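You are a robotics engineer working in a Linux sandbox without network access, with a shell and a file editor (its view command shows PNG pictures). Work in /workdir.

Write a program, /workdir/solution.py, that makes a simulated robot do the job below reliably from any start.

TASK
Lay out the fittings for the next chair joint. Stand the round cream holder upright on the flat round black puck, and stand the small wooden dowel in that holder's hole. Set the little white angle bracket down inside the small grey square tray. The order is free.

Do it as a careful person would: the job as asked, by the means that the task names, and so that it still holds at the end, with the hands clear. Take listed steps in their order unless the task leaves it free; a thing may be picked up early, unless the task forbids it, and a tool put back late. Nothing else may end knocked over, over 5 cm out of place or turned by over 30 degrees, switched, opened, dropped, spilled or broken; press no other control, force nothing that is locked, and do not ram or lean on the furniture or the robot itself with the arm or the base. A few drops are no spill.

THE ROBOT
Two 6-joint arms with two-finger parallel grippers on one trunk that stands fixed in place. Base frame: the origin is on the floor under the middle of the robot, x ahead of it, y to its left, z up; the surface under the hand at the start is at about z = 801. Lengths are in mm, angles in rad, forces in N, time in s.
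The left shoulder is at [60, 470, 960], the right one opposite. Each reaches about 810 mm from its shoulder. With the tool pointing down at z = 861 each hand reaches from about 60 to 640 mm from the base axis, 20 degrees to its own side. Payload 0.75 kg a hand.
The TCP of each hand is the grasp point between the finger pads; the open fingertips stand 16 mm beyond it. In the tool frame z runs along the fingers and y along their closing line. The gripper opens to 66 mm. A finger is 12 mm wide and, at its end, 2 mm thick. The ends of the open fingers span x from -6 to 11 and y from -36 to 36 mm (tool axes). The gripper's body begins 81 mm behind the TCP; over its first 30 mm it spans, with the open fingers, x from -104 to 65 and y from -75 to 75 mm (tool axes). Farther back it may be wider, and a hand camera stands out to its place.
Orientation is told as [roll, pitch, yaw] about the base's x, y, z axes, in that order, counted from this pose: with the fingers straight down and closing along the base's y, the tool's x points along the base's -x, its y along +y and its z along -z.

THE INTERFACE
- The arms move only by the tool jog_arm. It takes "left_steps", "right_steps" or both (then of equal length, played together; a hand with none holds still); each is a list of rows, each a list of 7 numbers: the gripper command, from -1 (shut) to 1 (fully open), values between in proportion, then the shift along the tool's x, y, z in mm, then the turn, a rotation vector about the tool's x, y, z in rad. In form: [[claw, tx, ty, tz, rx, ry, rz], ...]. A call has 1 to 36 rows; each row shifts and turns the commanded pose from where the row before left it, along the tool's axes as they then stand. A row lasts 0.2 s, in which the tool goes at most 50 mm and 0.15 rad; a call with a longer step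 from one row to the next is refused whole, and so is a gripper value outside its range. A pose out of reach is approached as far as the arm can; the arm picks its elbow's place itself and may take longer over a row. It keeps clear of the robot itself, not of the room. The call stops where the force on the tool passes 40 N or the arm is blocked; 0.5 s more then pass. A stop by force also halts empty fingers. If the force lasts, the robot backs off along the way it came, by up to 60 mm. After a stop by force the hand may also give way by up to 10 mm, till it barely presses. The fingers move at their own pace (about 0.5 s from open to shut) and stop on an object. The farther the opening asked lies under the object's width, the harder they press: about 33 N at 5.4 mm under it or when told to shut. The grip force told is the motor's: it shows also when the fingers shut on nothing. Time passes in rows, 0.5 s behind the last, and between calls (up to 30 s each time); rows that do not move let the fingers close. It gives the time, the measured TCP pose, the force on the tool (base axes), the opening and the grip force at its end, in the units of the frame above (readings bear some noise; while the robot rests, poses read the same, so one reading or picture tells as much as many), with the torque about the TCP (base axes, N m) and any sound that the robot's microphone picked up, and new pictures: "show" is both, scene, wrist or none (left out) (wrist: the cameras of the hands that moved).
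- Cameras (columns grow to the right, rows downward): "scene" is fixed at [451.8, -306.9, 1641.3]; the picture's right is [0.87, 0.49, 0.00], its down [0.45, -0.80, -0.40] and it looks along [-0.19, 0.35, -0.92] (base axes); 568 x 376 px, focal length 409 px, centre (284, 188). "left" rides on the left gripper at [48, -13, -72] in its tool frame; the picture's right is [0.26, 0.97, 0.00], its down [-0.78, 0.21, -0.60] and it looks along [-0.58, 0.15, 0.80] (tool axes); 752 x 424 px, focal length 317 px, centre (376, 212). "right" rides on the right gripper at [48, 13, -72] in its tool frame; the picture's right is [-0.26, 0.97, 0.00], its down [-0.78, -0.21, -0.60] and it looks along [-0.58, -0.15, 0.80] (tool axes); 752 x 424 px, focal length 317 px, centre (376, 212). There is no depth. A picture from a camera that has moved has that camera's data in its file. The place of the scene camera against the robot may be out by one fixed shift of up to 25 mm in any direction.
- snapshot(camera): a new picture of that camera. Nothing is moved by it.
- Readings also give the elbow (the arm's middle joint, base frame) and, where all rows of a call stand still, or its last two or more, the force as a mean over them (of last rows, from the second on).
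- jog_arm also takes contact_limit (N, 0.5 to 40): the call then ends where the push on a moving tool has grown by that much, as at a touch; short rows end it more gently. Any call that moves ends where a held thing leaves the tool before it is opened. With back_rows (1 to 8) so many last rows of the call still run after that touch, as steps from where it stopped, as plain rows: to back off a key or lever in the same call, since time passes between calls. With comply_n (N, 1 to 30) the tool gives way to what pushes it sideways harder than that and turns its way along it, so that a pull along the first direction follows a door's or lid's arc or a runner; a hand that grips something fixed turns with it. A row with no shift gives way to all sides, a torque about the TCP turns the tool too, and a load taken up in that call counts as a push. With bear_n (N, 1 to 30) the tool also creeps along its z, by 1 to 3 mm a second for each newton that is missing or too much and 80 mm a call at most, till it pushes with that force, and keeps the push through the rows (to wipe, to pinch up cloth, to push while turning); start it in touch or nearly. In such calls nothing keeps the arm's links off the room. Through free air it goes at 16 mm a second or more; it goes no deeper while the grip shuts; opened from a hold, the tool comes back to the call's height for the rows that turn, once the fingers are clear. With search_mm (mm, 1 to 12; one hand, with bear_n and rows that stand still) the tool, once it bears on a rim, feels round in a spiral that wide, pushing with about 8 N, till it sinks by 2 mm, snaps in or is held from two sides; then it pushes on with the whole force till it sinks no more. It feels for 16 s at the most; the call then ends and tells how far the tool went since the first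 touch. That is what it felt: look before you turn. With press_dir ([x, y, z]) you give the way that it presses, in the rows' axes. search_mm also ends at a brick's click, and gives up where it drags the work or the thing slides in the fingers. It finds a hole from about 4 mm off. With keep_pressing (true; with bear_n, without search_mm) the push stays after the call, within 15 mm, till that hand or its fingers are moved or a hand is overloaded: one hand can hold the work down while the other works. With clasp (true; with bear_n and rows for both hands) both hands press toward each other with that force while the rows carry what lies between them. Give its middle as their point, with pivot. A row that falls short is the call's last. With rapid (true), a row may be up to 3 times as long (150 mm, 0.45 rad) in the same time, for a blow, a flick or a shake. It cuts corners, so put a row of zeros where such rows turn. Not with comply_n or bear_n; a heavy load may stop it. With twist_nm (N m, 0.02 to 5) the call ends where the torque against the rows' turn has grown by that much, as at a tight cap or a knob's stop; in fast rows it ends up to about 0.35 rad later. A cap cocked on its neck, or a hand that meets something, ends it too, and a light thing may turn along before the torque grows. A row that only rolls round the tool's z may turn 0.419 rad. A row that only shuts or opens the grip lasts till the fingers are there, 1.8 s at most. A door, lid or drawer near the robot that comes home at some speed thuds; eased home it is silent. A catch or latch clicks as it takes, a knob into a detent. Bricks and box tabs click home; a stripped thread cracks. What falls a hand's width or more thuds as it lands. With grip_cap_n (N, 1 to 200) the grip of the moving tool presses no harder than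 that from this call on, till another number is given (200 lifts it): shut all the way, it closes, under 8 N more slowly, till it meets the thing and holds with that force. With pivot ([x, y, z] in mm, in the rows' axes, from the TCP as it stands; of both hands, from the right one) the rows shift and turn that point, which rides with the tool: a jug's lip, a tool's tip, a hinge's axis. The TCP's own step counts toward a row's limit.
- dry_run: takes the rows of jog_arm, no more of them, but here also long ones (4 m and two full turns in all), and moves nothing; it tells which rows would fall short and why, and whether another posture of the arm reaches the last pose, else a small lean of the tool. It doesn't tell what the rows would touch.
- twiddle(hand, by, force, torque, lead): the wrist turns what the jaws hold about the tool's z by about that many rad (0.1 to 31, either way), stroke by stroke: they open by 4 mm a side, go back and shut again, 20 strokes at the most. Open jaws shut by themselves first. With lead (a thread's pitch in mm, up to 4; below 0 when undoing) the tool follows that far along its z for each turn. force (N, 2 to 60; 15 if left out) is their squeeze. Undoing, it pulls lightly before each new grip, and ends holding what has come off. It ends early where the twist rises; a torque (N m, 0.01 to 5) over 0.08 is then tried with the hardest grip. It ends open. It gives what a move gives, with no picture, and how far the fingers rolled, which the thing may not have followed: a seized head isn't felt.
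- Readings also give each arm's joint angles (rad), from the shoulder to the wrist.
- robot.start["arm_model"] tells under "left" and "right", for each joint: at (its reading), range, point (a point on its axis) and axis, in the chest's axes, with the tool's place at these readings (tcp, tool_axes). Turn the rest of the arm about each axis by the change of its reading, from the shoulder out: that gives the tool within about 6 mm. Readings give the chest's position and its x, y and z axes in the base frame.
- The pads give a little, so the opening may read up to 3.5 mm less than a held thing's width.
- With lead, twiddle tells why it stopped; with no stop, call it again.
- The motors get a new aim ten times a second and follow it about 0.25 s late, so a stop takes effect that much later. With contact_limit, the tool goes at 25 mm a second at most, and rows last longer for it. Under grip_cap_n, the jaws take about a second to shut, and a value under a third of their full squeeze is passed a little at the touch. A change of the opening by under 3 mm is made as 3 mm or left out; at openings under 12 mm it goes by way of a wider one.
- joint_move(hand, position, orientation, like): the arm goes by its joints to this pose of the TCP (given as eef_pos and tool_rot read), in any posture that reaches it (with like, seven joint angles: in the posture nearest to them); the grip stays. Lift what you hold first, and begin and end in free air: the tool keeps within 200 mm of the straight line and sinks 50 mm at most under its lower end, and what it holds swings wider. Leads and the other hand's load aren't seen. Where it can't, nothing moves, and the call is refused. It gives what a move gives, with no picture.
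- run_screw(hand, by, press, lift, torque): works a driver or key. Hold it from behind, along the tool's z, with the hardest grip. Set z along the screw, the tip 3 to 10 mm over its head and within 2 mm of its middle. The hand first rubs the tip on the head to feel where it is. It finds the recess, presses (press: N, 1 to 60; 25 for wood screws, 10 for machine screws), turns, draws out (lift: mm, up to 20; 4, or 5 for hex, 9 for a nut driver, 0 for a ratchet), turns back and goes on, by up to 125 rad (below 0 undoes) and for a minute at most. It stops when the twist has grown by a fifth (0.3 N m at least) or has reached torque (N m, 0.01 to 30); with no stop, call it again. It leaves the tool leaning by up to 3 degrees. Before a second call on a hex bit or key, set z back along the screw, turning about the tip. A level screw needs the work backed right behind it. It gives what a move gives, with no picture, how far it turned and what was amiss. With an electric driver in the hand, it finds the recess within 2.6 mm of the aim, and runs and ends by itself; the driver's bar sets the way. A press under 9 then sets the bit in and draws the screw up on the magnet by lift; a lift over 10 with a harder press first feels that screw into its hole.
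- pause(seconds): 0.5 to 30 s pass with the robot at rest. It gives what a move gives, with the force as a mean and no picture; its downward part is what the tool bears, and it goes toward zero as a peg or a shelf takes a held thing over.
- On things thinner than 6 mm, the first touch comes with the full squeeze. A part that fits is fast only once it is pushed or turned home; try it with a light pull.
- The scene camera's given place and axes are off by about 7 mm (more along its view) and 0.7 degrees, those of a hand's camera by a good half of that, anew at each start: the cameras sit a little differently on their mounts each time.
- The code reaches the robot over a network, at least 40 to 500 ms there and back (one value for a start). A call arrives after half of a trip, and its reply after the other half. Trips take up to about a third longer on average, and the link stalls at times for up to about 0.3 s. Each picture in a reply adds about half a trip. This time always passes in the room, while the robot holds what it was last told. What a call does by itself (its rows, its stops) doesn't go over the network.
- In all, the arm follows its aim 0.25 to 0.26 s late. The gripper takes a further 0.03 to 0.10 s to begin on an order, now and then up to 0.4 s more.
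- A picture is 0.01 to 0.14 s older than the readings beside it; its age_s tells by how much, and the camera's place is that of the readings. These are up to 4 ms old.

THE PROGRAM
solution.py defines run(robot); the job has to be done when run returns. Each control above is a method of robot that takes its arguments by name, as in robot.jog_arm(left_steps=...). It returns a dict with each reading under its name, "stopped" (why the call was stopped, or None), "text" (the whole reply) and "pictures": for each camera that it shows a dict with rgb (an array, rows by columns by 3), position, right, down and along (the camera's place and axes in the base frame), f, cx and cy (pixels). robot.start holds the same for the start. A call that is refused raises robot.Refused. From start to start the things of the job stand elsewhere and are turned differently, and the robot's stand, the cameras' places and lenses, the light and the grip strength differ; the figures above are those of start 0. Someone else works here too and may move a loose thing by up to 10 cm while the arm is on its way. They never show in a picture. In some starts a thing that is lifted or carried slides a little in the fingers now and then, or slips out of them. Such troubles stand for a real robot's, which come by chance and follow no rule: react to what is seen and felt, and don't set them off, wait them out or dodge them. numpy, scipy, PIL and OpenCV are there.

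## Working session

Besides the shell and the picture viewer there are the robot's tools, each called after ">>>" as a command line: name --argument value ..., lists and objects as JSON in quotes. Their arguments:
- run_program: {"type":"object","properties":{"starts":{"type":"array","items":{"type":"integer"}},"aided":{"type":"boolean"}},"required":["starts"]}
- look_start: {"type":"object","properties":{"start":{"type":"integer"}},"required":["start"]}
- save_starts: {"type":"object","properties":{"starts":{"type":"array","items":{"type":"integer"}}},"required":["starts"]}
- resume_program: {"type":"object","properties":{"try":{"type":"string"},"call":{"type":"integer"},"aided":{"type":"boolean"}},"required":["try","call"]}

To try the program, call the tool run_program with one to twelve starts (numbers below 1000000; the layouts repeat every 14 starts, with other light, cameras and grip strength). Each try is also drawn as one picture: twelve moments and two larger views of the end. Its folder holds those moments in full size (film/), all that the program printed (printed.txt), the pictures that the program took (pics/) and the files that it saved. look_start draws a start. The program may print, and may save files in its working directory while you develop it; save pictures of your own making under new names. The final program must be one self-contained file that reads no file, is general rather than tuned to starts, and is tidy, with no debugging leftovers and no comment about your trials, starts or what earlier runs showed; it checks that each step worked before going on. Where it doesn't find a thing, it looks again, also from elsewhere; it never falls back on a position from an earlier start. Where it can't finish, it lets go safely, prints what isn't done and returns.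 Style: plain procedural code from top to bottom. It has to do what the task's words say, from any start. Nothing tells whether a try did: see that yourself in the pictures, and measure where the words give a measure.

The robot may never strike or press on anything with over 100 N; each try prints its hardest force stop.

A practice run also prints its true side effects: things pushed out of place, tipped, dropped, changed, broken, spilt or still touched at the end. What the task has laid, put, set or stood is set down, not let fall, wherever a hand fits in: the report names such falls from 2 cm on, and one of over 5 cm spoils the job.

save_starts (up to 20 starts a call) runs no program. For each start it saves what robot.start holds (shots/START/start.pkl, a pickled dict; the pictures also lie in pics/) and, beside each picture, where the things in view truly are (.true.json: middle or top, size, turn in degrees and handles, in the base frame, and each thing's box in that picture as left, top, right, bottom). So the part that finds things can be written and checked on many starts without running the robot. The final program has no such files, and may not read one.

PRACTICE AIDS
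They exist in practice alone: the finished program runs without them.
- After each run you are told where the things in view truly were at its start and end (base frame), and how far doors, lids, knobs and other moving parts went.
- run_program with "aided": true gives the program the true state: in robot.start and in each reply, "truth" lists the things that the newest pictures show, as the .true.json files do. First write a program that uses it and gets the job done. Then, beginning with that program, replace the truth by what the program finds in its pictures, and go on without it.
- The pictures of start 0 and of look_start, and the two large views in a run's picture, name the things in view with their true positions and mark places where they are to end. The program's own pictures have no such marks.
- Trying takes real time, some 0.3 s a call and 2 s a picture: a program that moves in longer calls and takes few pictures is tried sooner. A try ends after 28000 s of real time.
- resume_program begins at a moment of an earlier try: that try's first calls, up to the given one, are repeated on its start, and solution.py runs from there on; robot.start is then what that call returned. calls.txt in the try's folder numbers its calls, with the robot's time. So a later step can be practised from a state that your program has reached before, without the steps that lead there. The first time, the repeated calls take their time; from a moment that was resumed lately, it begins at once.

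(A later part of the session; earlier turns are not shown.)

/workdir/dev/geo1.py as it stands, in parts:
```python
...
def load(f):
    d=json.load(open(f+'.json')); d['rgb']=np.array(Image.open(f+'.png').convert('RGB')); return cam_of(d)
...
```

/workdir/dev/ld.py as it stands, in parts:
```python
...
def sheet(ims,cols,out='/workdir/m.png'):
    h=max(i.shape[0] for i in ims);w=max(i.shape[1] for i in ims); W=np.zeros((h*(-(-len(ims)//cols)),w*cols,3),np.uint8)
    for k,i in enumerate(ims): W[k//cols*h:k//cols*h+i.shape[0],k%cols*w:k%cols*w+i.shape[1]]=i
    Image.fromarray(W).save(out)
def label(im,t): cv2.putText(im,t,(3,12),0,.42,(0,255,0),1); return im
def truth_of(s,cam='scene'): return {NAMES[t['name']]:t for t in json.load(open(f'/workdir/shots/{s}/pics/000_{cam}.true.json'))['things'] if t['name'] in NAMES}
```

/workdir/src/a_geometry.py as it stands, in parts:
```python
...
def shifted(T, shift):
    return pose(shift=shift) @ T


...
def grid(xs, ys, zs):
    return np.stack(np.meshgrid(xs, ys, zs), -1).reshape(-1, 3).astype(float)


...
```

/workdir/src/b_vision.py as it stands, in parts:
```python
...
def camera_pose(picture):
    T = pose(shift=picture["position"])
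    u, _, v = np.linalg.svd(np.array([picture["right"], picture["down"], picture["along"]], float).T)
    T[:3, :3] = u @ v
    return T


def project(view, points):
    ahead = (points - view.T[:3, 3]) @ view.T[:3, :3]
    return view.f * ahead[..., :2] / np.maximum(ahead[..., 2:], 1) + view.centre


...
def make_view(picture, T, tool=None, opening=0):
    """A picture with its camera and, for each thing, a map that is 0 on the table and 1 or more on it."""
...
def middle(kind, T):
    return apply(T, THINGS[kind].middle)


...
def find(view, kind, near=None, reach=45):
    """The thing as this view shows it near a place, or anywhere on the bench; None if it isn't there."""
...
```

View /workdir/m.png

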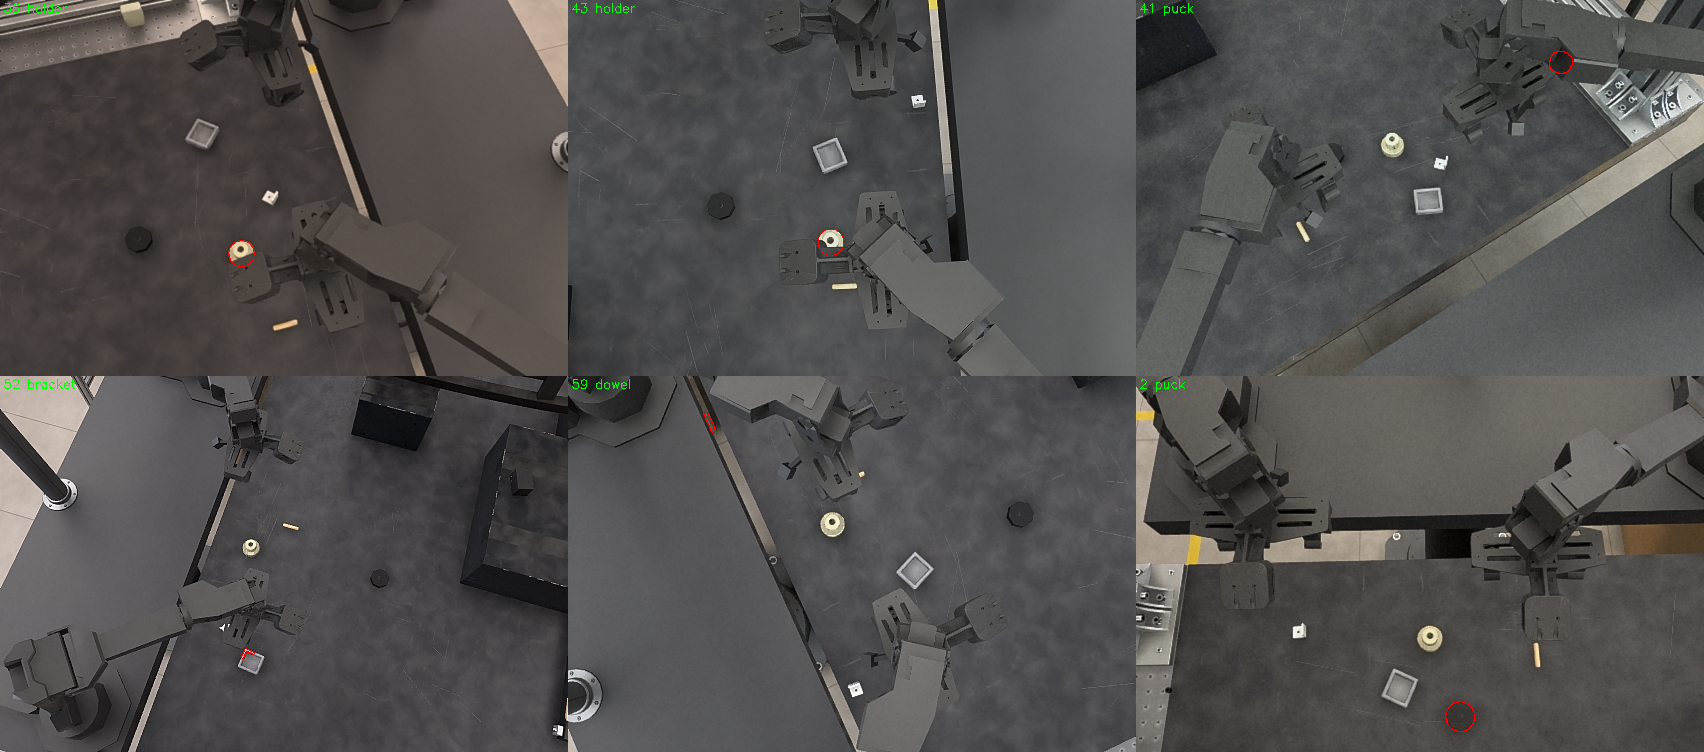

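```bash
cd /workdir/dev; cat > t3.py <<'E'
from ld import *
from scipy.optimize import least_squares
C=[]
for s in range(60):
    r=pickle.load(open(f'../shots/{s}/start.pkl','rb')); p=r['pictures']['scene']; C.append((p['position'][0],s))
C.sort(); print(C[:4],C[-4:])
ims=[]
for _,s in C[:3]+C[-3:]:
    r=pickle.load(open(f'../shots/{s}/start.pkl','rb')); p=r['pictures']['scene']; v=make_view(p,camera_pose(p)); tr=truth_of(s)
    d=np.median([middle(k,find(v,k).T)-tr[k]['centre'] for k in tr],0); d[2]=0; v.T=shifted(v.T,-d)
    im=np.clip(p['rgb']*1.4,0,255).astype(np.uint8)
    for x,z,col in [(205,801,(0,255,0)),(160,893,(255,0,0)),(160,801,(0,200,255))]:
        for u in project(v,grid([x],np.arange(-600,600,25),[z])): cv2.circle(im,tuple(int(a) for a in u),1,col,-1)
    for y in (-440,440):
        for u in project(v,grid(np.arange(200,801,25),[y],[801])): cv2.circle(im,tuple(int(a) for a in u),1,(255,255,0),-1)
    for u in project(v,grid([800],np.arange(-440,441,25),[801])): cv2.circle(im,tuple(int(a) for a in u),1,(255,255,0),-1)
    ims.append(label(im,f'{s} {p["position"]}'))
sheet(ims,3)
E
python3 t3.py
```

```text
[(np.float64(-110.3), 42), (np.float64(-35.5), 25), (np.float64(8.3), 39), (np.float64(14.6), 47)] [(np.float64(684.8), 3), (np.float64(699.4), 34), (np.float64(710.5), 12), (np.float64(725.2), 57)]
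```

View /workdir/m.png

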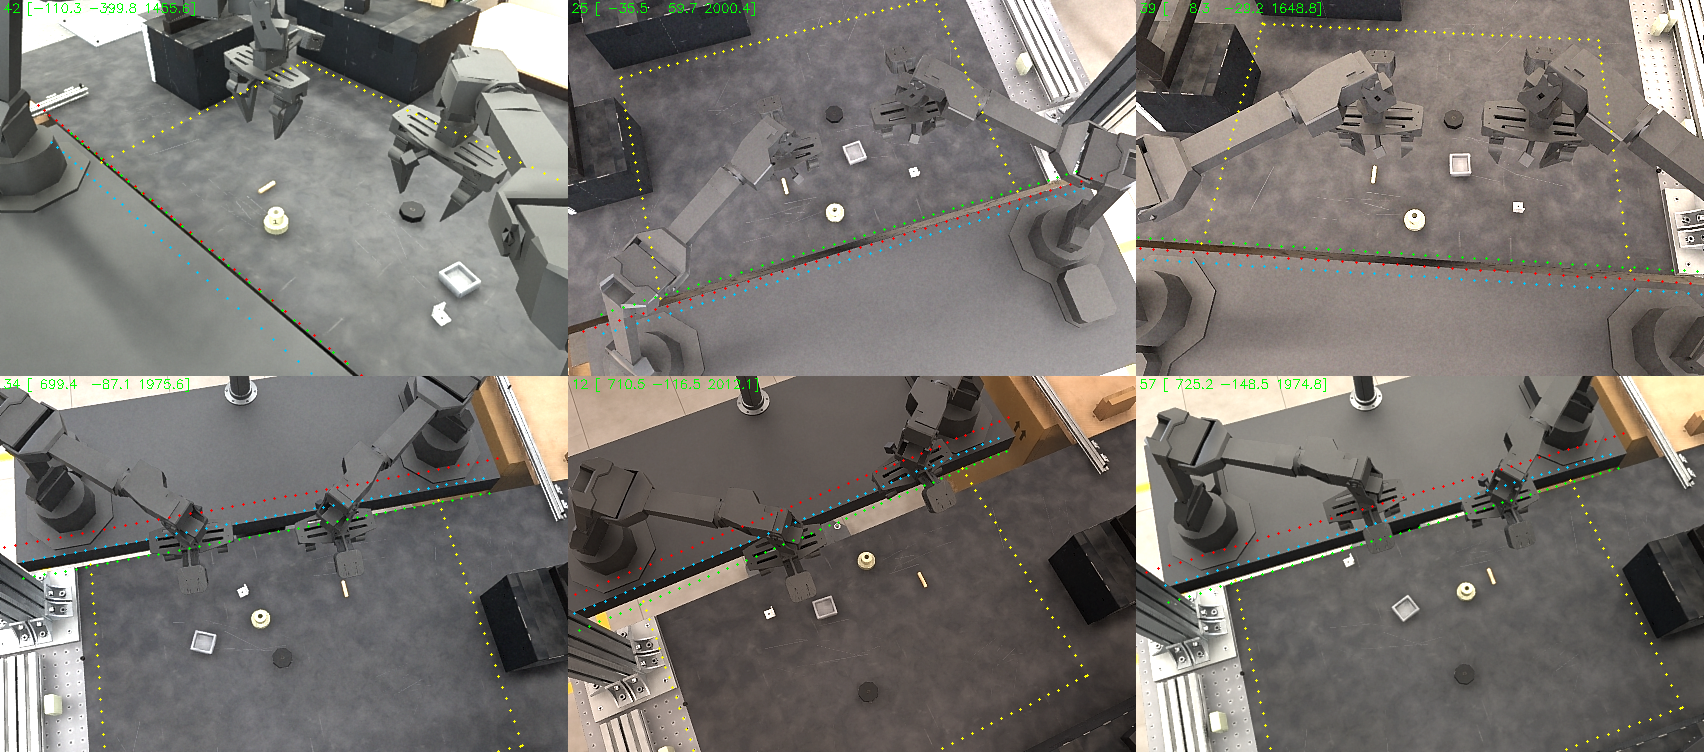

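```bash
cd /workdir/src; cat > a_geometry.py <<'E'
"""Stands the dowel in the holder and the holder on the puck, and sets the bracket in the tray.

Things are found by fitting their outlines to the pictures. The scene camera gives rough places,
a hand's camera guides that hand onto a thing, and the other hand watches while it is set down.
Poses are 4 x 4 matrices in the base frame; lengths are in mm and angles in rad.
"""
from functools import cache
from itertools import product
from types import SimpleNamespace

import cv2
import numpy as np
from numpy.linalg import inv, norm
from scipy.spatial import cKDTree
from scipy.spatial.transform import Rotation

DEG = np.pi / 180
UP = np.array([0.0, 0.0, 1.0])
FLAT = np.array([1.0, 1.0, 0.0])
TABLE = 801.0
BENCH = np.array([[190.0, -430.0], [790.0, 430.0]])
SIDE = {"left": 1, "right": -1}
OTHER = {"left": "right", "right": "left"}
OPEN = 66.0


class Trouble(Exception):
    """A step did not work; the program lets go and takes a fresh look."""


# ---------------------------------------------------------------- poses and shapes

def pose(turn=(0, 0, 0), shift=(0, 0, 0)):
    T = np.eye(4)
    T[:3, :3] = cv2.Rodrigues(np.array(turn, float))[0]
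    T[:3, 3] = shift
    return T


def about_z(angle):
    return pose((0, 0, angle))


def about_y(angle):
    return pose((0, angle, 0))


def place(T):
    return T[:3, 3].copy()


def turn_of(T):
    return Rotation.from_matrix(T[:3, :3]).as_rotvec()


def heading(vector):
    return np.arctan2(vector[1], vector[0])


def apply(T, points):
    return np.asarray(points, float) @ T[:3, :3].T + T[:3, 3]


def shifted(T, shift):
    T = T.copy()
    T[:3, 3] += shift
    return T


def turned(T, turn, pivot):
    return shifted(pose(turn) @ shifted(T, -pivot), pivot)


def between(A, B, share):
    step = inv(A) @ B
    return A @ pose(share * turn_of(step), share * place(step))


def leaning(yaw, lean):
    """The tool's orientation with its fingers leaning from straight down toward that heading."""
    return about_z(yaw) @ about_y(np.pi - lean)


def grid(xs, ys, zs):
    return np.stack(np.meshgrid(xs, ys, zs), -1).reshape(-1, 3).astype(float)


def lathe(*rings):
    angles = np.arange(36) * 10 * DEG
    return np.array([[r * np.cos(a), r * np.sin(a), z] for r, z in rings for a in angles])


def rounded_box(x, y, *rings):
    return np.vstack([lathe(*rings) + corner for corner in grid((-x, x), (-y, y), [0])])


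def thing(parts, rests, period=0.0, rough=0.2, sure=0.8):
    """A thing's convex parts, the ways it can lie on the table, the turn after which it looks the
    same (0 if round), how far its real outline may stray, and the score from which it counts as seen."""
    points = np.vstack(parts)
    return SimpleNamespace(parts=parts, points=points, rests=rests, period=period, rough=rough, sure=sure,
                           middle=(points.min(0) + points.max(0)) / 2)


THINGS = {
    "holder": thing([lathe((20.6, 0), (21.25, 0.7), (21.25, 12.5), (20.6, 13.2)),
                     lathe((12.6, 13), (12.6, 34.3), (12, 35))], [pose()], sure=0.65),
    "dowel": thing([lathe((3.2, 0), (4, 1), (4, 39), (3.2, 40))],
                   [pose((0, 90 * DEG, 0), (-20, 0, 4))], 180 * DEG),
    "tray": thing([rounded_box(20, 22, (2, 0), (3, 1.5), (3, 13), (2.1, 15.1), (0, 16))],
                  [pose()], 180 * DEG, rough=0.4),
    "bracket": thing([grid((-11, 11), (-10, 10), (0, 3)), grid((-11, -8), (-10, 10), (0, 22))],
                     [pose(), pose((90 * DEG, 0, 0), (0, 11, 10)),
                      pose((0, 135 * DEG, 0), (0, 0, 17.7)) @ pose(shift=(11, 0, 0))], 360 * DEG),
    "puck": thing([lathe((23, 0), (23, 14))], [pose()], rough=0.7, sure=0.6),
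}

# For each thing to be moved: what it goes onto, the heights over that base's foot at which it is let go
# and of the rim it has to pass, how well it must be centred, and its width in the fingers.
JOBS = {
    "dowel": SimpleNamespace(base="holder", seat=17.0, rim=35.0, play=0.7, width=8.0,
                             words="the dowel does not stand in the holder"),
    "holder": SimpleNamespace(base="puck", seat=14.0, rim=14.0, play=1.5, width=25.0,
                              words="the holder does not stand on the puck"),
    "bracket": SimpleNamespace(base="tray", seat=5.0, rim=16.0, play=2.0, width=3.0,
                               words="the bracket is not in the tray"),
}


def middle(kind, T):
    return apply(T, THINGS[kind].middle)


def both_fingers(part, opening):
    part = part + (0, opening / 2, 0)
    return [part, part * (1, -1, 1)]


def finger_tips(opening):
    tip, root = grid((-1.3, 8.7), (0, 1.8), [15]), grid((-15.7, 17.3), (3.9, 18.6), [-26])
    return both_fingers(np.vstack([tip, root]), opening)


def fingers(opening):
    knuckle = np.vstack([grid((-14, 17), (3, 21), [-22]), grid((-18, 24), (3, 22), (-33, -42))])
    return finger_tips(opening) + both_fingers(np.vstack([knuckle, grid((-25, 15), (3, 30), [-65])]), opening)


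@cache
def hand_points(opening):
    """Points spread over the fingers, and over the gripper's body and its camera."""
    tip, root = grid((-3, 9), (0, 2), [16]), grid((-18, 26), (2, 22), [-36])
    wedge = np.vstack([tip + share * (root - tip) for share in np.linspace(0, 1, 5)] + [root - (0, 0, 22)])
    body = grid(np.linspace(-104, 65, 10), np.linspace(-75, 75, 9), (-81, -111))
    camera = grid((30, 52, 70), (-32, 0, 32), (-64, -95))
    return np.vstack(both_fingers(wedge, opening)), np.vstack([body, camera])
E
cat > b_vision.py <<'E'


# ---------------------------------------------------------------- seeing

def camera_pose(picture):
    T = pose(shift=picture["position"])
    u, _, v = np.linalg.svd(np.array([picture["right"], picture["down"], picture["along"]], float).T)
    T[:3, :3] = u @ v
    return T


def project(view, points):
    ahead = (points - view.T[:3, 3]) @ view.T[:3, :3]
    return view.f * ahead[..., :2] / np.maximum(ahead[..., 2:], 1) + view.centre


def pixels_per_mm(view, point):
    return view.f / max((point - place(view.T)) @ view.T[:3, 2], 30)


def sample(image, pixels):
    flat = pixels.reshape(-1, 2).astype(np.float32)
    padded = np.resize(flat, (len(flat) // 1000 + 1, 1000, 2))
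    return cv2.remap(image, padded, None, cv2.INTER_LINEAR).ravel()[:len(flat)].reshape(pixels.shape[:-1])


def on_bench(points, margin=0):
    return ((points[:, :2] > BENCH[0] - margin) & (points[:, :2] < BENCH[1] + margin)).all(1)


def altered(view, **changes):
    return SimpleNamespace(**{**vars(view), **changes})


def covered(view, parts, T, margin=3):
    """A copy of the view in which whatever lies behind these parts is left out."""
    free = view.free.copy()
    for part in parts:
        hull = cv2.convexHull(np.clip(project(view, apply(T, part)), -1e4, 1e4).round().astype(np.int32))
        cv2.fillConvexPoly(free, hull, 0)
        cv2.polylines(free, [hull], True, 0, 2 * margin)
    return altered(view, free=free)


def make_view(picture, T, tool=None, opening=0):
    """A picture with its camera and, for each thing, a map that is 0 on the table and 1 or more on it."""
    rgb = cv2.GaussianBlur(picture["rgb"].astype(np.float32), (0, 0), 0.8)
    view = SimpleNamespace(T=T, f=picture["f"], centre=np.array([picture["cx"], picture["cy"]]) - 0.5,
                           free=np.pad(np.ones(np.subtract(rgb.shape[:2], 6), np.float32), 3),
                           floor=-np.inf, close=tool is not None)
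    if view.close:
        view = covered(view, fingers(opening), tool)
    rows, columns = np.nonzero(view.free[::8, ::8])
    rays = np.c_[(8 * np.c_[columns, rows] - view.centre) / view.f, np.ones(len(rows))] @ T[:3, :3].T
    table = on_bench(place(T) + rays * (T[2, 3] - TABLE) / np.maximum(-rays[:, 2:], 1e-3))
    ground = np.median(rgb[8 * rows, 8 * columns][table if table.sum() > 50 else slice(None)], 0)
    red, green, blue = np.moveaxis(rgb - ground, 2, 0)
    light = (red + green + blue) / ground.sum()
    unit = 4 + 0.16 * ground.mean()
    yellow = ((red + green) / 2 - blue) / unit
    grey = light - np.maximum(yellow - 0.8, 0) * 1.5
    view.maps = {"holder": yellow, "dowel": (red - blue) / (1.8 * unit) + 0.3 * light,
                 "bracket": grey / 0.9, "tray": grey / 0.45, "puck": -light / 0.17, "fingers": -light / 0.2}
    return view


def outline(view, parts, T, count):
    """About so many points on the silhouette of the parts, and its outward normals in the picture."""
    hulls = []
    for part in parts:
        points = apply(T, part)
        pixels = project(view, points)
        order = cv2.convexHull(pixels.astype(np.float32), returnPoints=False)[:, 0]
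        sides = pixels[np.roll(order, -1)] - pixels[order]
        lengths = norm(sides, axis=1) + 1e-9
        hulls.append((points[order], pixels[order], sides[:, ::-1] * (1, -1) / lengths[:, None], lengths))
    step = sum(hull[3].sum() for hull in hulls) / count
    found = []
    for corners, _, normals, lengths in hulls:
        ends = np.cumsum(lengths)
        marks = np.arange(step / 2, ends[-1], step)
        side = np.searchsorted(ends, marks)
        rest = ((ends[side] - marks) / lengths[side])[:, None]
        points = rest * corners[side] + (1 - rest) * corners[(side + 1) % len(corners)]
        beyond = project(view, points) + normals[side] * 0.3 * step
        outer = np.all([(beyond @ n.T - (p * n).sum(1)).max(1) > 0 for _, p, n, _ in hulls], 0)
        outer &= points[:, 2] > view.floor
        found.append((points[outer], normals[side][outer]))
    return map(np.vstack, zip(*found))


def match(view, kind, parts, T, shifts, blur, least=0.6, pull=0.0):
    """The best score (up to 1) that the outline gets at one of these shifts, and that shift.

    The score is the mean contrast across the outline, of which the share `least` has to be in sight.
    """
    points, normals = outline(view, parts, T, 60)
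    across = normals * max(1.3, blur * pixels_per_mm(view, place(T)))
    pixels = project(view, points + shifts[:, None])
    contrast = sample(view.maps[kind], pixels - across) - sample(view.maps[kind], pixels + across)
    seen = sample(view.free, pixels - across) * sample(view.free, pixels + across)
    scores = (np.tanh(1.5 * contrast) * seen).sum(1) / np.maximum(seen.sum(1), least * len(points) + 1)
    best = np.argmax(scores - pull * norm(shifts, axis=1))
    return scores[best], shifts[best]


def snap(view, kind, parts, T, reach, least):
    """The shift, within reach, that lays the outline on the picture: first coarsely, then finely."""
    shift = np.zeros(3)
    for span, step in ((reach, 1.5), (1.5, 0.5)):
        across = np.arange(-(span // step), span // step + 1) * step
        shifts = grid(across, across, 1.5 * across) @ view.T[:3, :3].T
        score, more = match(view, kind, parts, shifted(T, shift), shifts, 1.3 * step, least, pull=0.004)
        shift += more
    return score, shift


def edge_misfit(view, kind, parts, T, span):
    """Outline points, how far the picture's edge lies from each, how that changes with a shift, and weights."""
    points, normals = outline(view, parts, T, 160)
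    pixels = project(view, points)
    scale = pixels_per_mm(view, place(T))
    span = max(1.5, span * scale)
    offsets = np.arange(-span - 1, span + 1.01, 0.5)
    line = pixels[:, None] + offsets[:, None] * normals[:, None]
    profile = sample(view.maps[kind], line)
    fall, offsets = profile[:, :-2] - profile[:, 2:], offsets[1:-1]
    peak = 1 + np.argmax((fall * np.exp(-0.5 * (offsets / span) ** 2))[:, 1:-1], 1)
    before, top, after = (fall[np.arange(len(peak)), peak + k] for k in (-1, 0, 1))
    misfit = offsets[peak] + np.clip((after - before) / np.maximum(2 * top - before - after, 1e-6), -2, 2) / 4
    weight = np.clip(top / 0.25, 0, 1) ** 2 * sample(view.free, line).min(1)
    slope = np.stack([((project(view, points + e) - pixels) * normals).sum(1) for e in np.eye(3) * 0.1], 1)
    return points, misfit / scale, slope * 10 / scale, weight


def unknown(T, pivot, shift, turn, axes=None):
    """A pose to be fitted, with how far it may well be off (mm, degrees) along and about the given axes."""
    axes = np.kron(np.eye(2), np.eye(3) if axes is None else axes[:3, :3])
    spread = np.r_[np.broadcast_to(shift, 3), np.broadcast_to(turn, 3) * DEG]
    return SimpleNamespace(T=T, start=T, pivot=pivot, change=np.zeros(6),
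                           stiffness=axes @ np.diag(spread ** -2.0) @ axes.T)


def sighting(view, kind, body, reach, least=0.6, camera=None, parts=None):
    """A thing's outline in one view; body and camera are the unknown poses that it depends on."""
    return SimpleNamespace(view=view, kind=kind, body=body, reach=reach, least=least, camera=camera, score=0.0,
                           parts=parts or THINGS[kind].parts, rough=0.2 if parts else THINGS[kind].rough)


def fit(sightings, unknowns):
    """Moves the unknown poses until the outlines lie on the edges in the pictures, and scores each sighting."""
    size = 6 * len(unknowns)
    slot = {id(u): slice(6 * i, 6 * i + 6) for i, u in enumerate(unknowns)}
    for stage, span in enumerate((1.5, 1.5, 1.0, 1.0, 0.7, 0.7)):
        normal, pull = np.zeros((size, size)), np.zeros(size)
        for u in unknowns:
            normal[slot[id(u)], slot[id(u)]] = u.stiffness
            pull[slot[id(u)]] = -u.stiffness @ u.change
        for s in sightings:
            shift = np.zeros(3)
            if stage == 0:
                s.score, shift = snap(s.view, s.kind, s.parts, s.body.T, s.reach, s.least)
            if s.score < 0.35:
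                continue
            points, misfit, slope, weight = edge_misfit(s.view, s.kind, s.parts, shifted(s.body.T, shift),
                                                        span + s.rough)
            pixel = 1 / pixels_per_mm(s.view, place(s.body.T))
            noise = np.hypot(s.rough, 0.5 * pixel)
            weight = weight / (1 + (misfit / (noise + 0.3 * span)) ** 2) / (2 * noise) ** 2
            rows = np.zeros((len(points), size))
            for u, sign in ((s.body, 1), (s.camera, -1)):
                if u:
                    rows[:, slot[id(u)]] = sign * np.c_[slope, np.cross(points - u.pivot, slope)]
            # Glare and blur make a whole outline look a little fatter or thinner; that tells nothing.
            weights = np.diag(weight) - np.outer(weight, weight) / (weight.sum() + (0.5 * pixel) ** -2)
            normal += rows.T @ weights @ rows
            pull += rows.T @ weights @ (misfit + slope @ shift)
        step = np.linalg.solve(normal, pull)
        for u in unknowns:
            u.change += step[slot[id(u)]]
            u.T = shifted(turned(u.start, u.change[3:], u.pivot), u.change[:3])
        for s in sightings:
            if s.camera:
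                s.view.T = s.camera.T
    for s in sightings:
        s.score = match(s.view, s.kind, s.parts, s.body.T, np.zeros((1, 3)), 0.7 + s.rough, s.least)[0]


def refine(view, kind, T, reach, least=0.6, tilt=3.0):
    """Fits a thing that stands near this pose: its score, its pose, and by how much it seems tilted."""
    loose = 1 if view.close else 0.01
    body = unknown(T, middle(kind, T), (6, 6, 6 * loose), (tilt * loose, tilt * loose, 12))
    seen = sighting(view, kind, body, reach, least)
    fit([seen], [body])
    return SimpleNamespace(score=seen.score, T=body.T, tilt=body.change[3:] * FLAT)


def candidates(view, kind, spots):
    """Scores the thing in every way that it can lie, at those spots where the picture has its colour."""
    item = THINGS[kind]
    width = 2 * int(5 * min(pixels_per_mm(view, spots.mean(0)), 3)) + 1
    colour = cv2.dilate(cv2.blur(view.maps[kind], (3, 3)) * view.free, np.ones((width, width)))
    spots = spots[sample(colour, project(view, spots + UP * middle(kind, item.rests[0])[2])) > 0.7]
    cells, cell_of = np.unique(spots[:, :2] // 50, axis=0, return_inverse=True)
    found = []
    for cell, (way, rest) in product(range(len(cells)), enumerate(item.rests)):
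        near = np.random.default_rng(0).permutation(spots[cell_of.ravel() == cell])[:1500]
        for yaw in np.arange(0, max(item.period - 0.01, 0.01), 15 * DEG):
            T = shifted(about_z(yaw) @ rest, near.mean(0))
            score, shift = match(view, kind, item.parts, T, near - near.mean(0), 2.2)
            found.append((score - 0.03 * bool(way), shifted(T, shift), way))
            if score < 0.15:
                break
    return sorted(found, key=lambda entry: -entry[0])


def find(view, kind, near=None, reach=50):
    """The thing as this view shows it near a place, or anywhere on the bench; None if it isn't there."""
    low, high = BENCH + [[-30], [30]] if near is None else (near[:2] - reach, near[:2] + reach)
    heights = TABLE + (np.arange(-15, 26, 8) if view.close else np.zeros(1))
    spots = grid(np.arange(low[0], high[0], 2), np.arange(low[1], high[1], 2), heights)
    best, least = None, THINGS[kind].sure
    for score, T, way in candidates(view, kind, spots)[:10]:
        if score > 0.4:
            found = refine(view, kind, T, 3)
            found.way, found.score = way, found.score - 0.03 * bool(way)
            if found.score > least:
                best, least = found, found.score
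    return best


def find_mount(picture, tool, opening):
    """Where a hand's camera really sits on the tool, judged from how it sees the fingertips."""
    mount = inv(tool) @ camera_pose(picture)
    view = make_view(picture, camera_pose(picture), tool, opening)
    view = altered(view, T=mount, free=np.ones_like(view.free), floor=-15)
    tips = unknown(pose(), np.zeros(3), 5, 0.3)
    fit([sighting(view, "fingers", tips, 10.5, parts=finger_tips(opening))], [tips])
    return inv(tips.T) @ mount
E
cat > c_motion.py <<'E'


# ---------------------------------------------------------------- moving

UPPER_ARM, FOREARM, HAND = 305.9, 300.0, 200.0
# Usable ranges of waist, shoulder, elbow and the three wrist joints: short of the stops, of the
# stretched arm and of the straight wrist.
LOW = np.array([-2.0, -1.4, 0.40, -2.9, 0.25, -2.9])
HIGH = np.array([2.0, 1.35, 2.7, 2.9, 2.1, 2.9])
# How far friction makes each joint trail its command, turning forward and backward.
TRAIL = np.array([[2, 0, 6, 4, 4, 4], [-2, -28, -6, -4, -4, -4]]) / 1000
TRAIL_SPREAD = np.array([6, 25, 20, 10, 15, 8]) / 1000


def shoulder(hand):
    return np.array([60.0, 470.0 * SIDE[hand], 960.0])


def joints(hand, T):
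    wrist = place(T) - HAND * T[:3, 2] - shoulder(hand)
    span = norm(wrist)
    elbow = np.arccos(np.clip((span ** 2 - UPPER_ARM ** 2 - FOREARM ** 2) / (2 * UPPER_ARM * FOREARM), -1, 1))
    upper = np.arccos(wrist[2] / span) - np.arctan2(FOREARM * np.sin(elbow), UPPER_ARM + FOREARM * np.cos(elbow))
    W = (about_z(heading(wrist)) @ about_y(upper + elbow)).T[:3, :3] @ T[:3, :3]
    return np.array([heading(wrist), upper, elbow, heading(W[:, 2]),
                     np.arccos(np.clip(W[2, 2], -1, 1)), np.arctan2(W[2, 1], -W[2, 0])])


def forward(hand, q):
    T = pose(shift=shoulder(hand)) @ about_z(q[0]) @ about_y(q[1]) @ pose(shift=UP * UPPER_ARM)
    T = T @ about_y(q[2]) @ pose(shift=UP * FOREARM)
    return T @ about_z(q[3]) @ about_y(q[4]) @ about_z(q[5]) @ pose(shift=UP * HAND)


def reading(reply, hand):
    T = pose(shift=reply[hand + "_eef_pos"])
    T[:3, :3] = Rotation.from_euler("xyz", reply[hand + "_tool_rot"]).as_matrix() * (-1, 1, -1)
    return T


def tool(w, hand):
    """The tool's pose as read, with the tilt that its camera has found the reading to miss."""
    T = reading(w.reply, hand)
    return turned(T, w.arms[hand].tilt, place(T))


def opening(w, hand):
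    return w.reply[hand + "_grip_width"]


def send(w, hand, rows):
    arm = w.arms[hand]
    for first in range(0, len(rows), 36):
        steps = [[arm.claw, *map(float, row)] for row in rows[first:first + 36]]
        w.reply = w.robot.jog_arm(**{hand + "_steps": steps})
        if w.reply["stopped"] or "out of reach" in w.reply["text"]:
            arm.aim = forward(hand, joints(hand, reading(w.reply, hand)) + arm.trail.mean(0))
            raise Trouble(f"the {hand} arm stopped: {w.reply['stopped'] or 'out of reach'}")


def follow(w, hand, path, in_free_air=True):
    """Leads the tool along the poses, commanding each joint ahead by as much as it trails."""
    arm = w.arms[hand]
    here = joints(hand, reading(w.reply, hand))
    lead = np.clip(joints(hand, arm.aim) - here, arm.trail[1], arm.trail[0])
    sense, rows = np.zeros(6), []
    for T in path:
        q = joints(hand, turned(T, -arm.tilt, place(T)))
        moving = abs(q - here) > 0.0007
        sense, here = np.where(moving, np.sign(q - here), sense), np.where(moving, q, here)
        lead = np.select([sense > 0, sense < 0], arm.trail, lead)
        aim = forward(hand, q + lead)
        gap = inv(arm.aim) @ aim
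        for left in range(1 + int(max(norm(place(gap)) / 45, norm(turn_of(gap)) / 0.14)), 0, -1):
            step = between(np.eye(4), inv(arm.aim) @ aim, 1 / left)
            rows.append(np.r_[place(step), turn_of(step)])
            arm.aim = arm.aim @ step
    send(w, hand, rows + [np.zeros(6)])
    if in_free_air:
        trail = joints(hand, arm.aim) - joints(hand, reading(w.reply, hand))
        arm.trail += 0.75 * (trail - arm.trail) * [sense > 0, sense < 0]
        arm.trail = np.sort(np.clip(arm.trail, TRAIL - TRAIL_SPREAD, TRAIL + TRAIL_SPREAD), 0)[::-1]


def eased(rows):
    count = int(rows) + 1
    return (1 - np.cos(np.pi * np.arange(1, count + 1) / count)) / 2


def line(A, B, pace):
    step = inv(A) @ B
    return [between(A, B, s) for s in eased(max(norm(place(step)) / pace, norm(turn_of(step)) / 0.06))]


def move(w, hand, T, within=2.0, pace=8.0):
    """Moves straight to the pose, and corrects until the reading is that near it (sideways)."""
    for _ in range(8):
        follow(w, hand, line(tool(w, hand), T, pace))
        miss = place(T) - place(tool(w, hand))
        if norm(miss[:2]) < within and abs(miss[2]) < 1 + within:
            break


def ease(w, hand, shift):
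    """A short, slow move that may end in touch; it isn't corrected, so the soft arm presses but lightly."""
    T = tool(w, hand)
    follow(w, hand, line(T, shifted(T, shift), 2.5), in_free_air=False)


def set_opening(w, hand, width):
    w.arms[hand].claw = float(np.clip(2 * width / OPEN - 1, -1, 1))
    send(w, hand, [np.zeros(6)])


def obstacles(w, skip=()):
    """Upright cylinders (middle, radius, top) around the things whose places are known."""
    for kind, T in w.at.items():
        if kind not in skip:
            points, centre = apply(T, THINGS[kind].points), middle(kind, T)
            top = points[:, 2].max() + (20 if kind == "holder" and "dowel" not in w.at else 0)
            yield centre[:2], norm((points - centre)[:, :2], axis=1).max(), top


def ground_under(points, cylinders, margin):
    """The height of what lies under each point: the table, a thing, the robot's stand or the fixtures."""
    ground = np.where(on_bench(points), TABLE, np.where(points[:, 0] < BENCH[0, 0], TABLE + 45, TABLE + 130))
    for centre, radius, top in cylinders:
        ground = np.where(norm(points[:, :2] - centre, axis=1) < radius + margin, np.maximum(ground, top), ground)
    return ground


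def travel(w, hand, goal):
    """Goes to a pose in free air by turning the joints evenly, just high enough to clear everything."""
    arm = w.arms[hand]
    arm.tilt = np.zeros(3)
    start = tool(w, hand)
    a, b = joints(hand, start), joints(hand, goal)
    rows = max(norm(place(goal) - place(start)) / 18, abs(b - a).max() / 0.08)
    shares = eased(max(rows, 2))
    path = [forward(hand, a + s * (b - a)) for s in shares]
    points = np.vstack(hand_points(round(opening(w, hand))))
    if arm.holds:
        points = np.vstack([points, apply(arm.grip, THINGS[arm.holds].points[::3])])
    cylinders = list(obstacles(w, [arm.holds]))
    height = 20 + max(T[2, 3] + np.max(ground_under(P, cylinders, 25) - P[:, 2])
                      for T in [start] + path for P in [apply(T, points)])
    first, last = max(start[2, 3], height), max(goal[2, 3], height)
    if first > start[2, 3] + 3:
        move(w, hand, shifted(start, UP * (first - start[2, 3])), within=6)
    follow(w, hand, [shifted(T, UP * (first + s * (last - first) - T[2, 3])) for s, T in zip(shares, path)])
    move(w, hand, goal, within=4)


def park(w, hand):
    """Takes an empty hand out of the way and out of the scene camera's sight."""
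    spot = shifted(leaning(0, 0), (255, 420 * SIDE[hand], 1085))
    if norm(place(spot) - place(tool(w, hand))) > 30:
        travel(w, hand, spot)
E
cat > d_plan.py <<'E'


# ---------------------------------------------------------------- choosing postures

LENS = np.array([48.0, 0.0, -72.0])
PAD = np.array([3.7, 0.0, 11.0])
TIP_CORNERS = grid((-1.3, 8.7), [0], [16])
# Lines of sight in the tool's axes: between the open fingers, and past the tips of the shut ones.
BETWEEN = np.array([-0.38, 0.0, 0.925])
PAST = np.array([-0.24, 0.0, 0.971])


def facing(T, point, distance, sight=BETWEEN):
    """The tool, turned as in T, placed so that its camera sees the point from that far."""
    return shifted(T, point - apply(T, LENS + distance * sight))


def backed_off(T, distance):
    return T @ pose(shift=-distance * BETWEEN)


def strain(hand, T, width, cylinders, floor=TABLE):
    """How awkward a pose is, by its nearness to the joints' limits and to things; inf if it won't do."""
    q = joints(hand, T)
    room = np.minimum(q - LOW, HIGH - q)
    if room.min() < 0:
        return np.inf
    tips, body = (apply(T, points) for points in hand_points(width))
    points = np.vstack([tips, body])
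    gap = np.min(body[:, 2] - ground_under(body, (), 0)) + TABLE - min(floor, TABLE)
    for centre, radius, top in cylinders:
        gap = min(gap, np.maximum(norm(points[:, :2] - centre, axis=1) - radius, points[:, 2] - top).min())
    if gap < 2:
        return np.inf
    return np.exp(-room / 0.2).sum() + 4 * np.exp(-gap / 8) + 0.03 * abs(q[3])


def yaws_around(hand, point, step):
    return heading(point - shoulder(hand)) + np.arange(-90, 91, step) * DEG


def gripping(point, yaw, lean, tips):
    """The tool with its pads' middle over the point and its fingertips at that height."""
    T = leaning(yaw, lean * DEG)
    return shifted(T, (point - apply(T, PAD)) * FLAT + UP * (tips - apply(T, TIP_CORNERS)[:, 2].min()))


def grips(w, hand, kind):
    """Ways to take a thing: the tool's pose, the thing's pose to go with it, its width there and a cost."""
    T = w.at[kind]
    foot = apply(T, THINGS[kind].points)[:, 2].min()
    if kind == "dowel":
        # By one end, leaning back, so that the free end can be turned to point down.
        for D, lean in product((T, T @ pose((np.pi, 0, 0), (0, 0, 40))), (-30, -22, -38)):
            yield gripping(apply(D, (0, 0, 31.5)), heading(D[:, 2]), lean, foot), D, 8, abs(lean + 30) / 30
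    elif kind == "holder":
        # By the neck, leaning as much as the reach to the puck needs.
        for yaw, lean in product(yaws_around(hand, place(T), 15), range(15, 61, 5)):
            yield gripping(place(T), yaw, lean, foot + 17.5), T, 25, abs(lean - 30) / 60
    else:
        # By the faces of an upright leg, or across the ridge if it lies like a tent.
        point, across, width = [((-9.5, 0, 11), 0, 3), ((-9.5, 0, 13), 0, 3), ((-9, 0, 2), 1, 20)][w.way[kind]]
        for flip, lean in product((-1, 1), (0, 10, 20, 30)):
            yaw = heading(T[:, across]) + flip * 90 * DEG
            tips = apply(T, THINGS[kind].points)[:, 2].max() - 10
            yield gripping(apply(T, point), yaw, lean, tips), T, width, abs(lean - 10) / 60


def seat(w, kind, yaw):
    """The pose in which the thing is let go; for the bracket the yaw counts from the tray's."""
    base = w.at[JOBS[kind].base]
    if kind == "bracket":
        T = about_z(heading(base[:, 0]) + yaw) @ THINGS[kind].rests[w.way[kind]]
        T = shifted(T, -middle(kind, T) * FLAT)
    else:
        T = about_z(yaw)
    return shifted(T, place(base) + UP * JOBS[kind].seat)


def aside(w, kind, T, side):
    """A pose beside and above the seat from which the hand sees the base past what it holds."""
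    job = JOBS[kind]
    T = shifted(T, UP * (job.rim - job.seat + 22))
    centre = middle(job.base, w.at[job.base])
    distance = (apply(T, LENS) - centre)[2] / max(-(T[:3, :3] @ PAST)[2], 0.36)
    return facing(T, centre, np.clip(distance, 100, 220), PAST) @ pose(shift=(0, 52 * side, 0))


def puttings(w, hand, kind, grip, width, q):
    """Ways to set a held thing down, best first: cost, the seat's yaw, the tool's pose there and aside."""
    base = JOBS[kind].base
    cylinders, floor = list(obstacles(w, (kind, base))), w.at[base][2, 3]
    yaws = np.arange(0, 360, 12) if kind != "bracket" else np.add.outer([0, 90, 180, 270], [0, -12, 12]).ravel()
    found = []
    for yaw in yaws * DEG:
        T = seat(w, kind, yaw) @ inv(grip)
        cost = strain(hand, T, width, cylinders, floor) + 0.1 * norm(joints(hand, T) - q)
        cost += 2 * abs(np.sin(2 * yaw)) * (kind == "bracket")
        for side in (-1, 1) if cost < np.inf else ():
            A = aside(w, kind, T, side)
            held = apply(A @ grip, THINGS[kind].points[::6])
            blocked = np.min(held[:, 2] - ground_under(held, cylinders, 12)) < 10
            more = 0.5 * min(strain(hand, A, width, cylinders, floor), 20) + 10 * blocked
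            found.append((cost + more, yaw, T, A))
    return sorted(found, key=lambda entry: entry[0])


def plan_pick(w, kind, in_place=None):
    """The hand and grip that suit both the taking and the setting down."""
    cylinders = list(obstacles(w, ["puck", kind] if kind == "holder" and stacked(w) else [kind]))
    options = []
    for hand in SIDE:
        for T, D, width, cost in grips(w, hand, kind):
            wide = OPEN if kind == "holder" else width + 24
            cost += strain(hand, T, wide, cylinders, apply(D, THINGS[kind].points)[:, 2].min())
            if cost < np.inf:
                look = facing(T, middle(kind, D), 190)
                cost += 0.5 * strain(hand, look, OPEN, cylinders)
                if hand == in_place and norm(turn_of(inv(look) @ tool(w, hand))) < 14 * DEG:
                    cost -= 0.8
                options.append(SimpleNamespace(cost=cost, hand=hand, T=T, D=D, width=width, wide=wide, look=look))
    best, least = None, np.inf
    for o in sorted(options, key=lambda o: o.cost):
        if o.cost < least:
            ways = puttings(w, o.hand, kind, inv(o.T) @ o.D, o.width, joints(o.hand, o.T))
            if ways and o.cost + ways[0][0] < least:
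                best, least = o, o.cost + ways[0][0]
    if best is None:
        raise Trouble(f"no grip brings the {kind} to the {JOBS[kind].base}")
    return best


def stacked(w):
    return "puck" in w.at and norm((place(w.at["puck"]) - place(w.at["holder"]))[:2]) < 35


def viewpoints(w, hand, kind, leans, distances):
    """Poses from which an empty hand has a thing in plain sight, with their costs."""
    centre = middle(kind, w.at[kind])
    cylinders = list(obstacles(w))
    others = [c for c in cylinders if norm(c[0] - centre[:2]) > 20]
    for yaw, lean, distance in product(yaws_around(hand, centre, 15), leans, distances):
        T = facing(leaning(yaw, lean * DEG), centre, distance)
        cost = strain(hand, T, OPEN, cylinders) + (distance - distances[0]) / 100 + abs(lean - leans[0]) / 40
        if cost < np.inf:
            sight = np.linspace(centre, apply(T, LENS), 30)[4:]
            yield cost + 1.5 * np.any(sight[:, 2] < ground_under(sight, others, 20) + 15), T


def plan_put(w, hand, kind):
    """The seat's yaw, the pose aside, and a pose from which the other hand watches at about a right angle."""
    arm, base = w.arms[hand], JOBS[kind].base
    width = round(opening(w, hand))
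    posts = list(viewpoints(w, OTHER[hand], base, (40, 30, 48), (220, 260, 310, 370)))
    watcher, holder = np.vstack(hand_points(OPEN)), np.vstack(hand_points(width))
    centre = middle(base, w.at[base])
    best, least = None, np.inf
    for cost, yaw, T, A in puttings(w, hand, kind, arm.grip, width, joints(hand, tool(w, hand)))[:16]:
        tree, tree_aside = cKDTree(apply(T, holder)), cKDTree(apply(A, holder))
        for more, P in posts:
            angle = abs(np.angle(np.exp(1j * (heading(P[:, 1]) - heading(T[:, 1])))))
            total = cost + more + 1.5 * (angle - 95 * DEG) ** 2
            if total < least:
                points = apply(P, watcher)
                gap = min(tree.query(points)[0].min(), tree_aside.query(points)[0].min())
                hidden = tree_aside.query(np.linspace(centre, apply(P, LENS), 20))[0].min() < 45
                total += 3 * hidden + 20 * np.exp(-gap / 15)
                if total < least and gap > 35:
                    best, least = SimpleNamespace(yaw=yaw, aside=A, post=P), total
    if best is None:
        raise Trouble(f"the {base} is out of reach with this grip")
    return best
E
cat > e_work.py <<'E'


# ---------------------------------------------------------------- looking

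def look(w, camera):
    picture = w.robot.snapshot(camera=camera)["pictures"][camera]
    if camera == "scene":
        return make_view(picture, shifted(camera_pose(picture), w.scene_shift))
    T = tool(w, camera)
    return make_view(picture, T @ w.arms[camera].mount, T, opening(w, camera))


def level(w, hand, T, tilt):
    """Things stand upright, so a tilt that they seem to have is the hand's own. Gives T set upright."""
    w.arms[hand].tilt = w.arms[hand].tilt - tilt
    return turned(T, -tilt, place(tool(w, hand)))


def note(w, kind, found, hand=None):
    """Keeps a thing's pose. A hand's sighting also tells how far the scene camera is out."""
    w.way[kind] = found.way
    w.at[kind] = level(w, hand, found.T, found.tilt) if hand else found.T
    if not hand:
        w.from_scene[kind] = middle(kind, found.T) - w.scene_shift
    elif kind in w.from_scene:
        offset = (middle(kind, w.at[kind]) - w.from_scene.pop(kind)) * FLAT
        if norm(offset) < 55:
            w.scene_offsets.append(offset)
            change = np.median(w.scene_offsets, 0) - w.scene_shift
            w.scene_shift = w.scene_shift + change
            for other in w.from_scene:
                w.at[other] = shifted(w.at[other], change)


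def forget(w, kind):
    w.at.pop(kind, None)
    w.from_scene.pop(kind, None)


def survey(w):
    """Parks the hands and takes the rough places of all things from the scene camera."""
    for hand in SIDE:
        park(w, hand)
    view = look(w, "scene")
    for kind in THINGS:
        forget(w, kind)
        found = find(view, kind)
        if found:
            note(w, kind, found)
            if kind in ("holder", "dowel"):
                view = covered(view, THINGS[kind].parts, found.T, 1)


def without_others(w, view, kind):
    """The view without the holder, part of which could be taken for the dowel or the bracket."""
    if kind in ("dowel", "bracket") and "holder" in w.at and "holder" not in w.from_scene:
        return covered(view, THINGS["holder"].parts, w.at["holder"])
    return view


def search(w, kind):
    """Looks over the bench with the hands' cameras for a thing that the scene camera doesn't show."""
    for hand, (x, y) in product(SIDE, ((330, 60), (520, 30), (520, 260), (330, 280))):
        spot = np.array([x, y * SIDE[hand], TABLE])
        park(w, OTHER[hand])
        travel(w, hand, facing(leaning(heading(spot - shoulder(hand)), 10 * DEG), spot, 330))
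        found = find(without_others(w, look(w, hand), kind), kind)
        if found:
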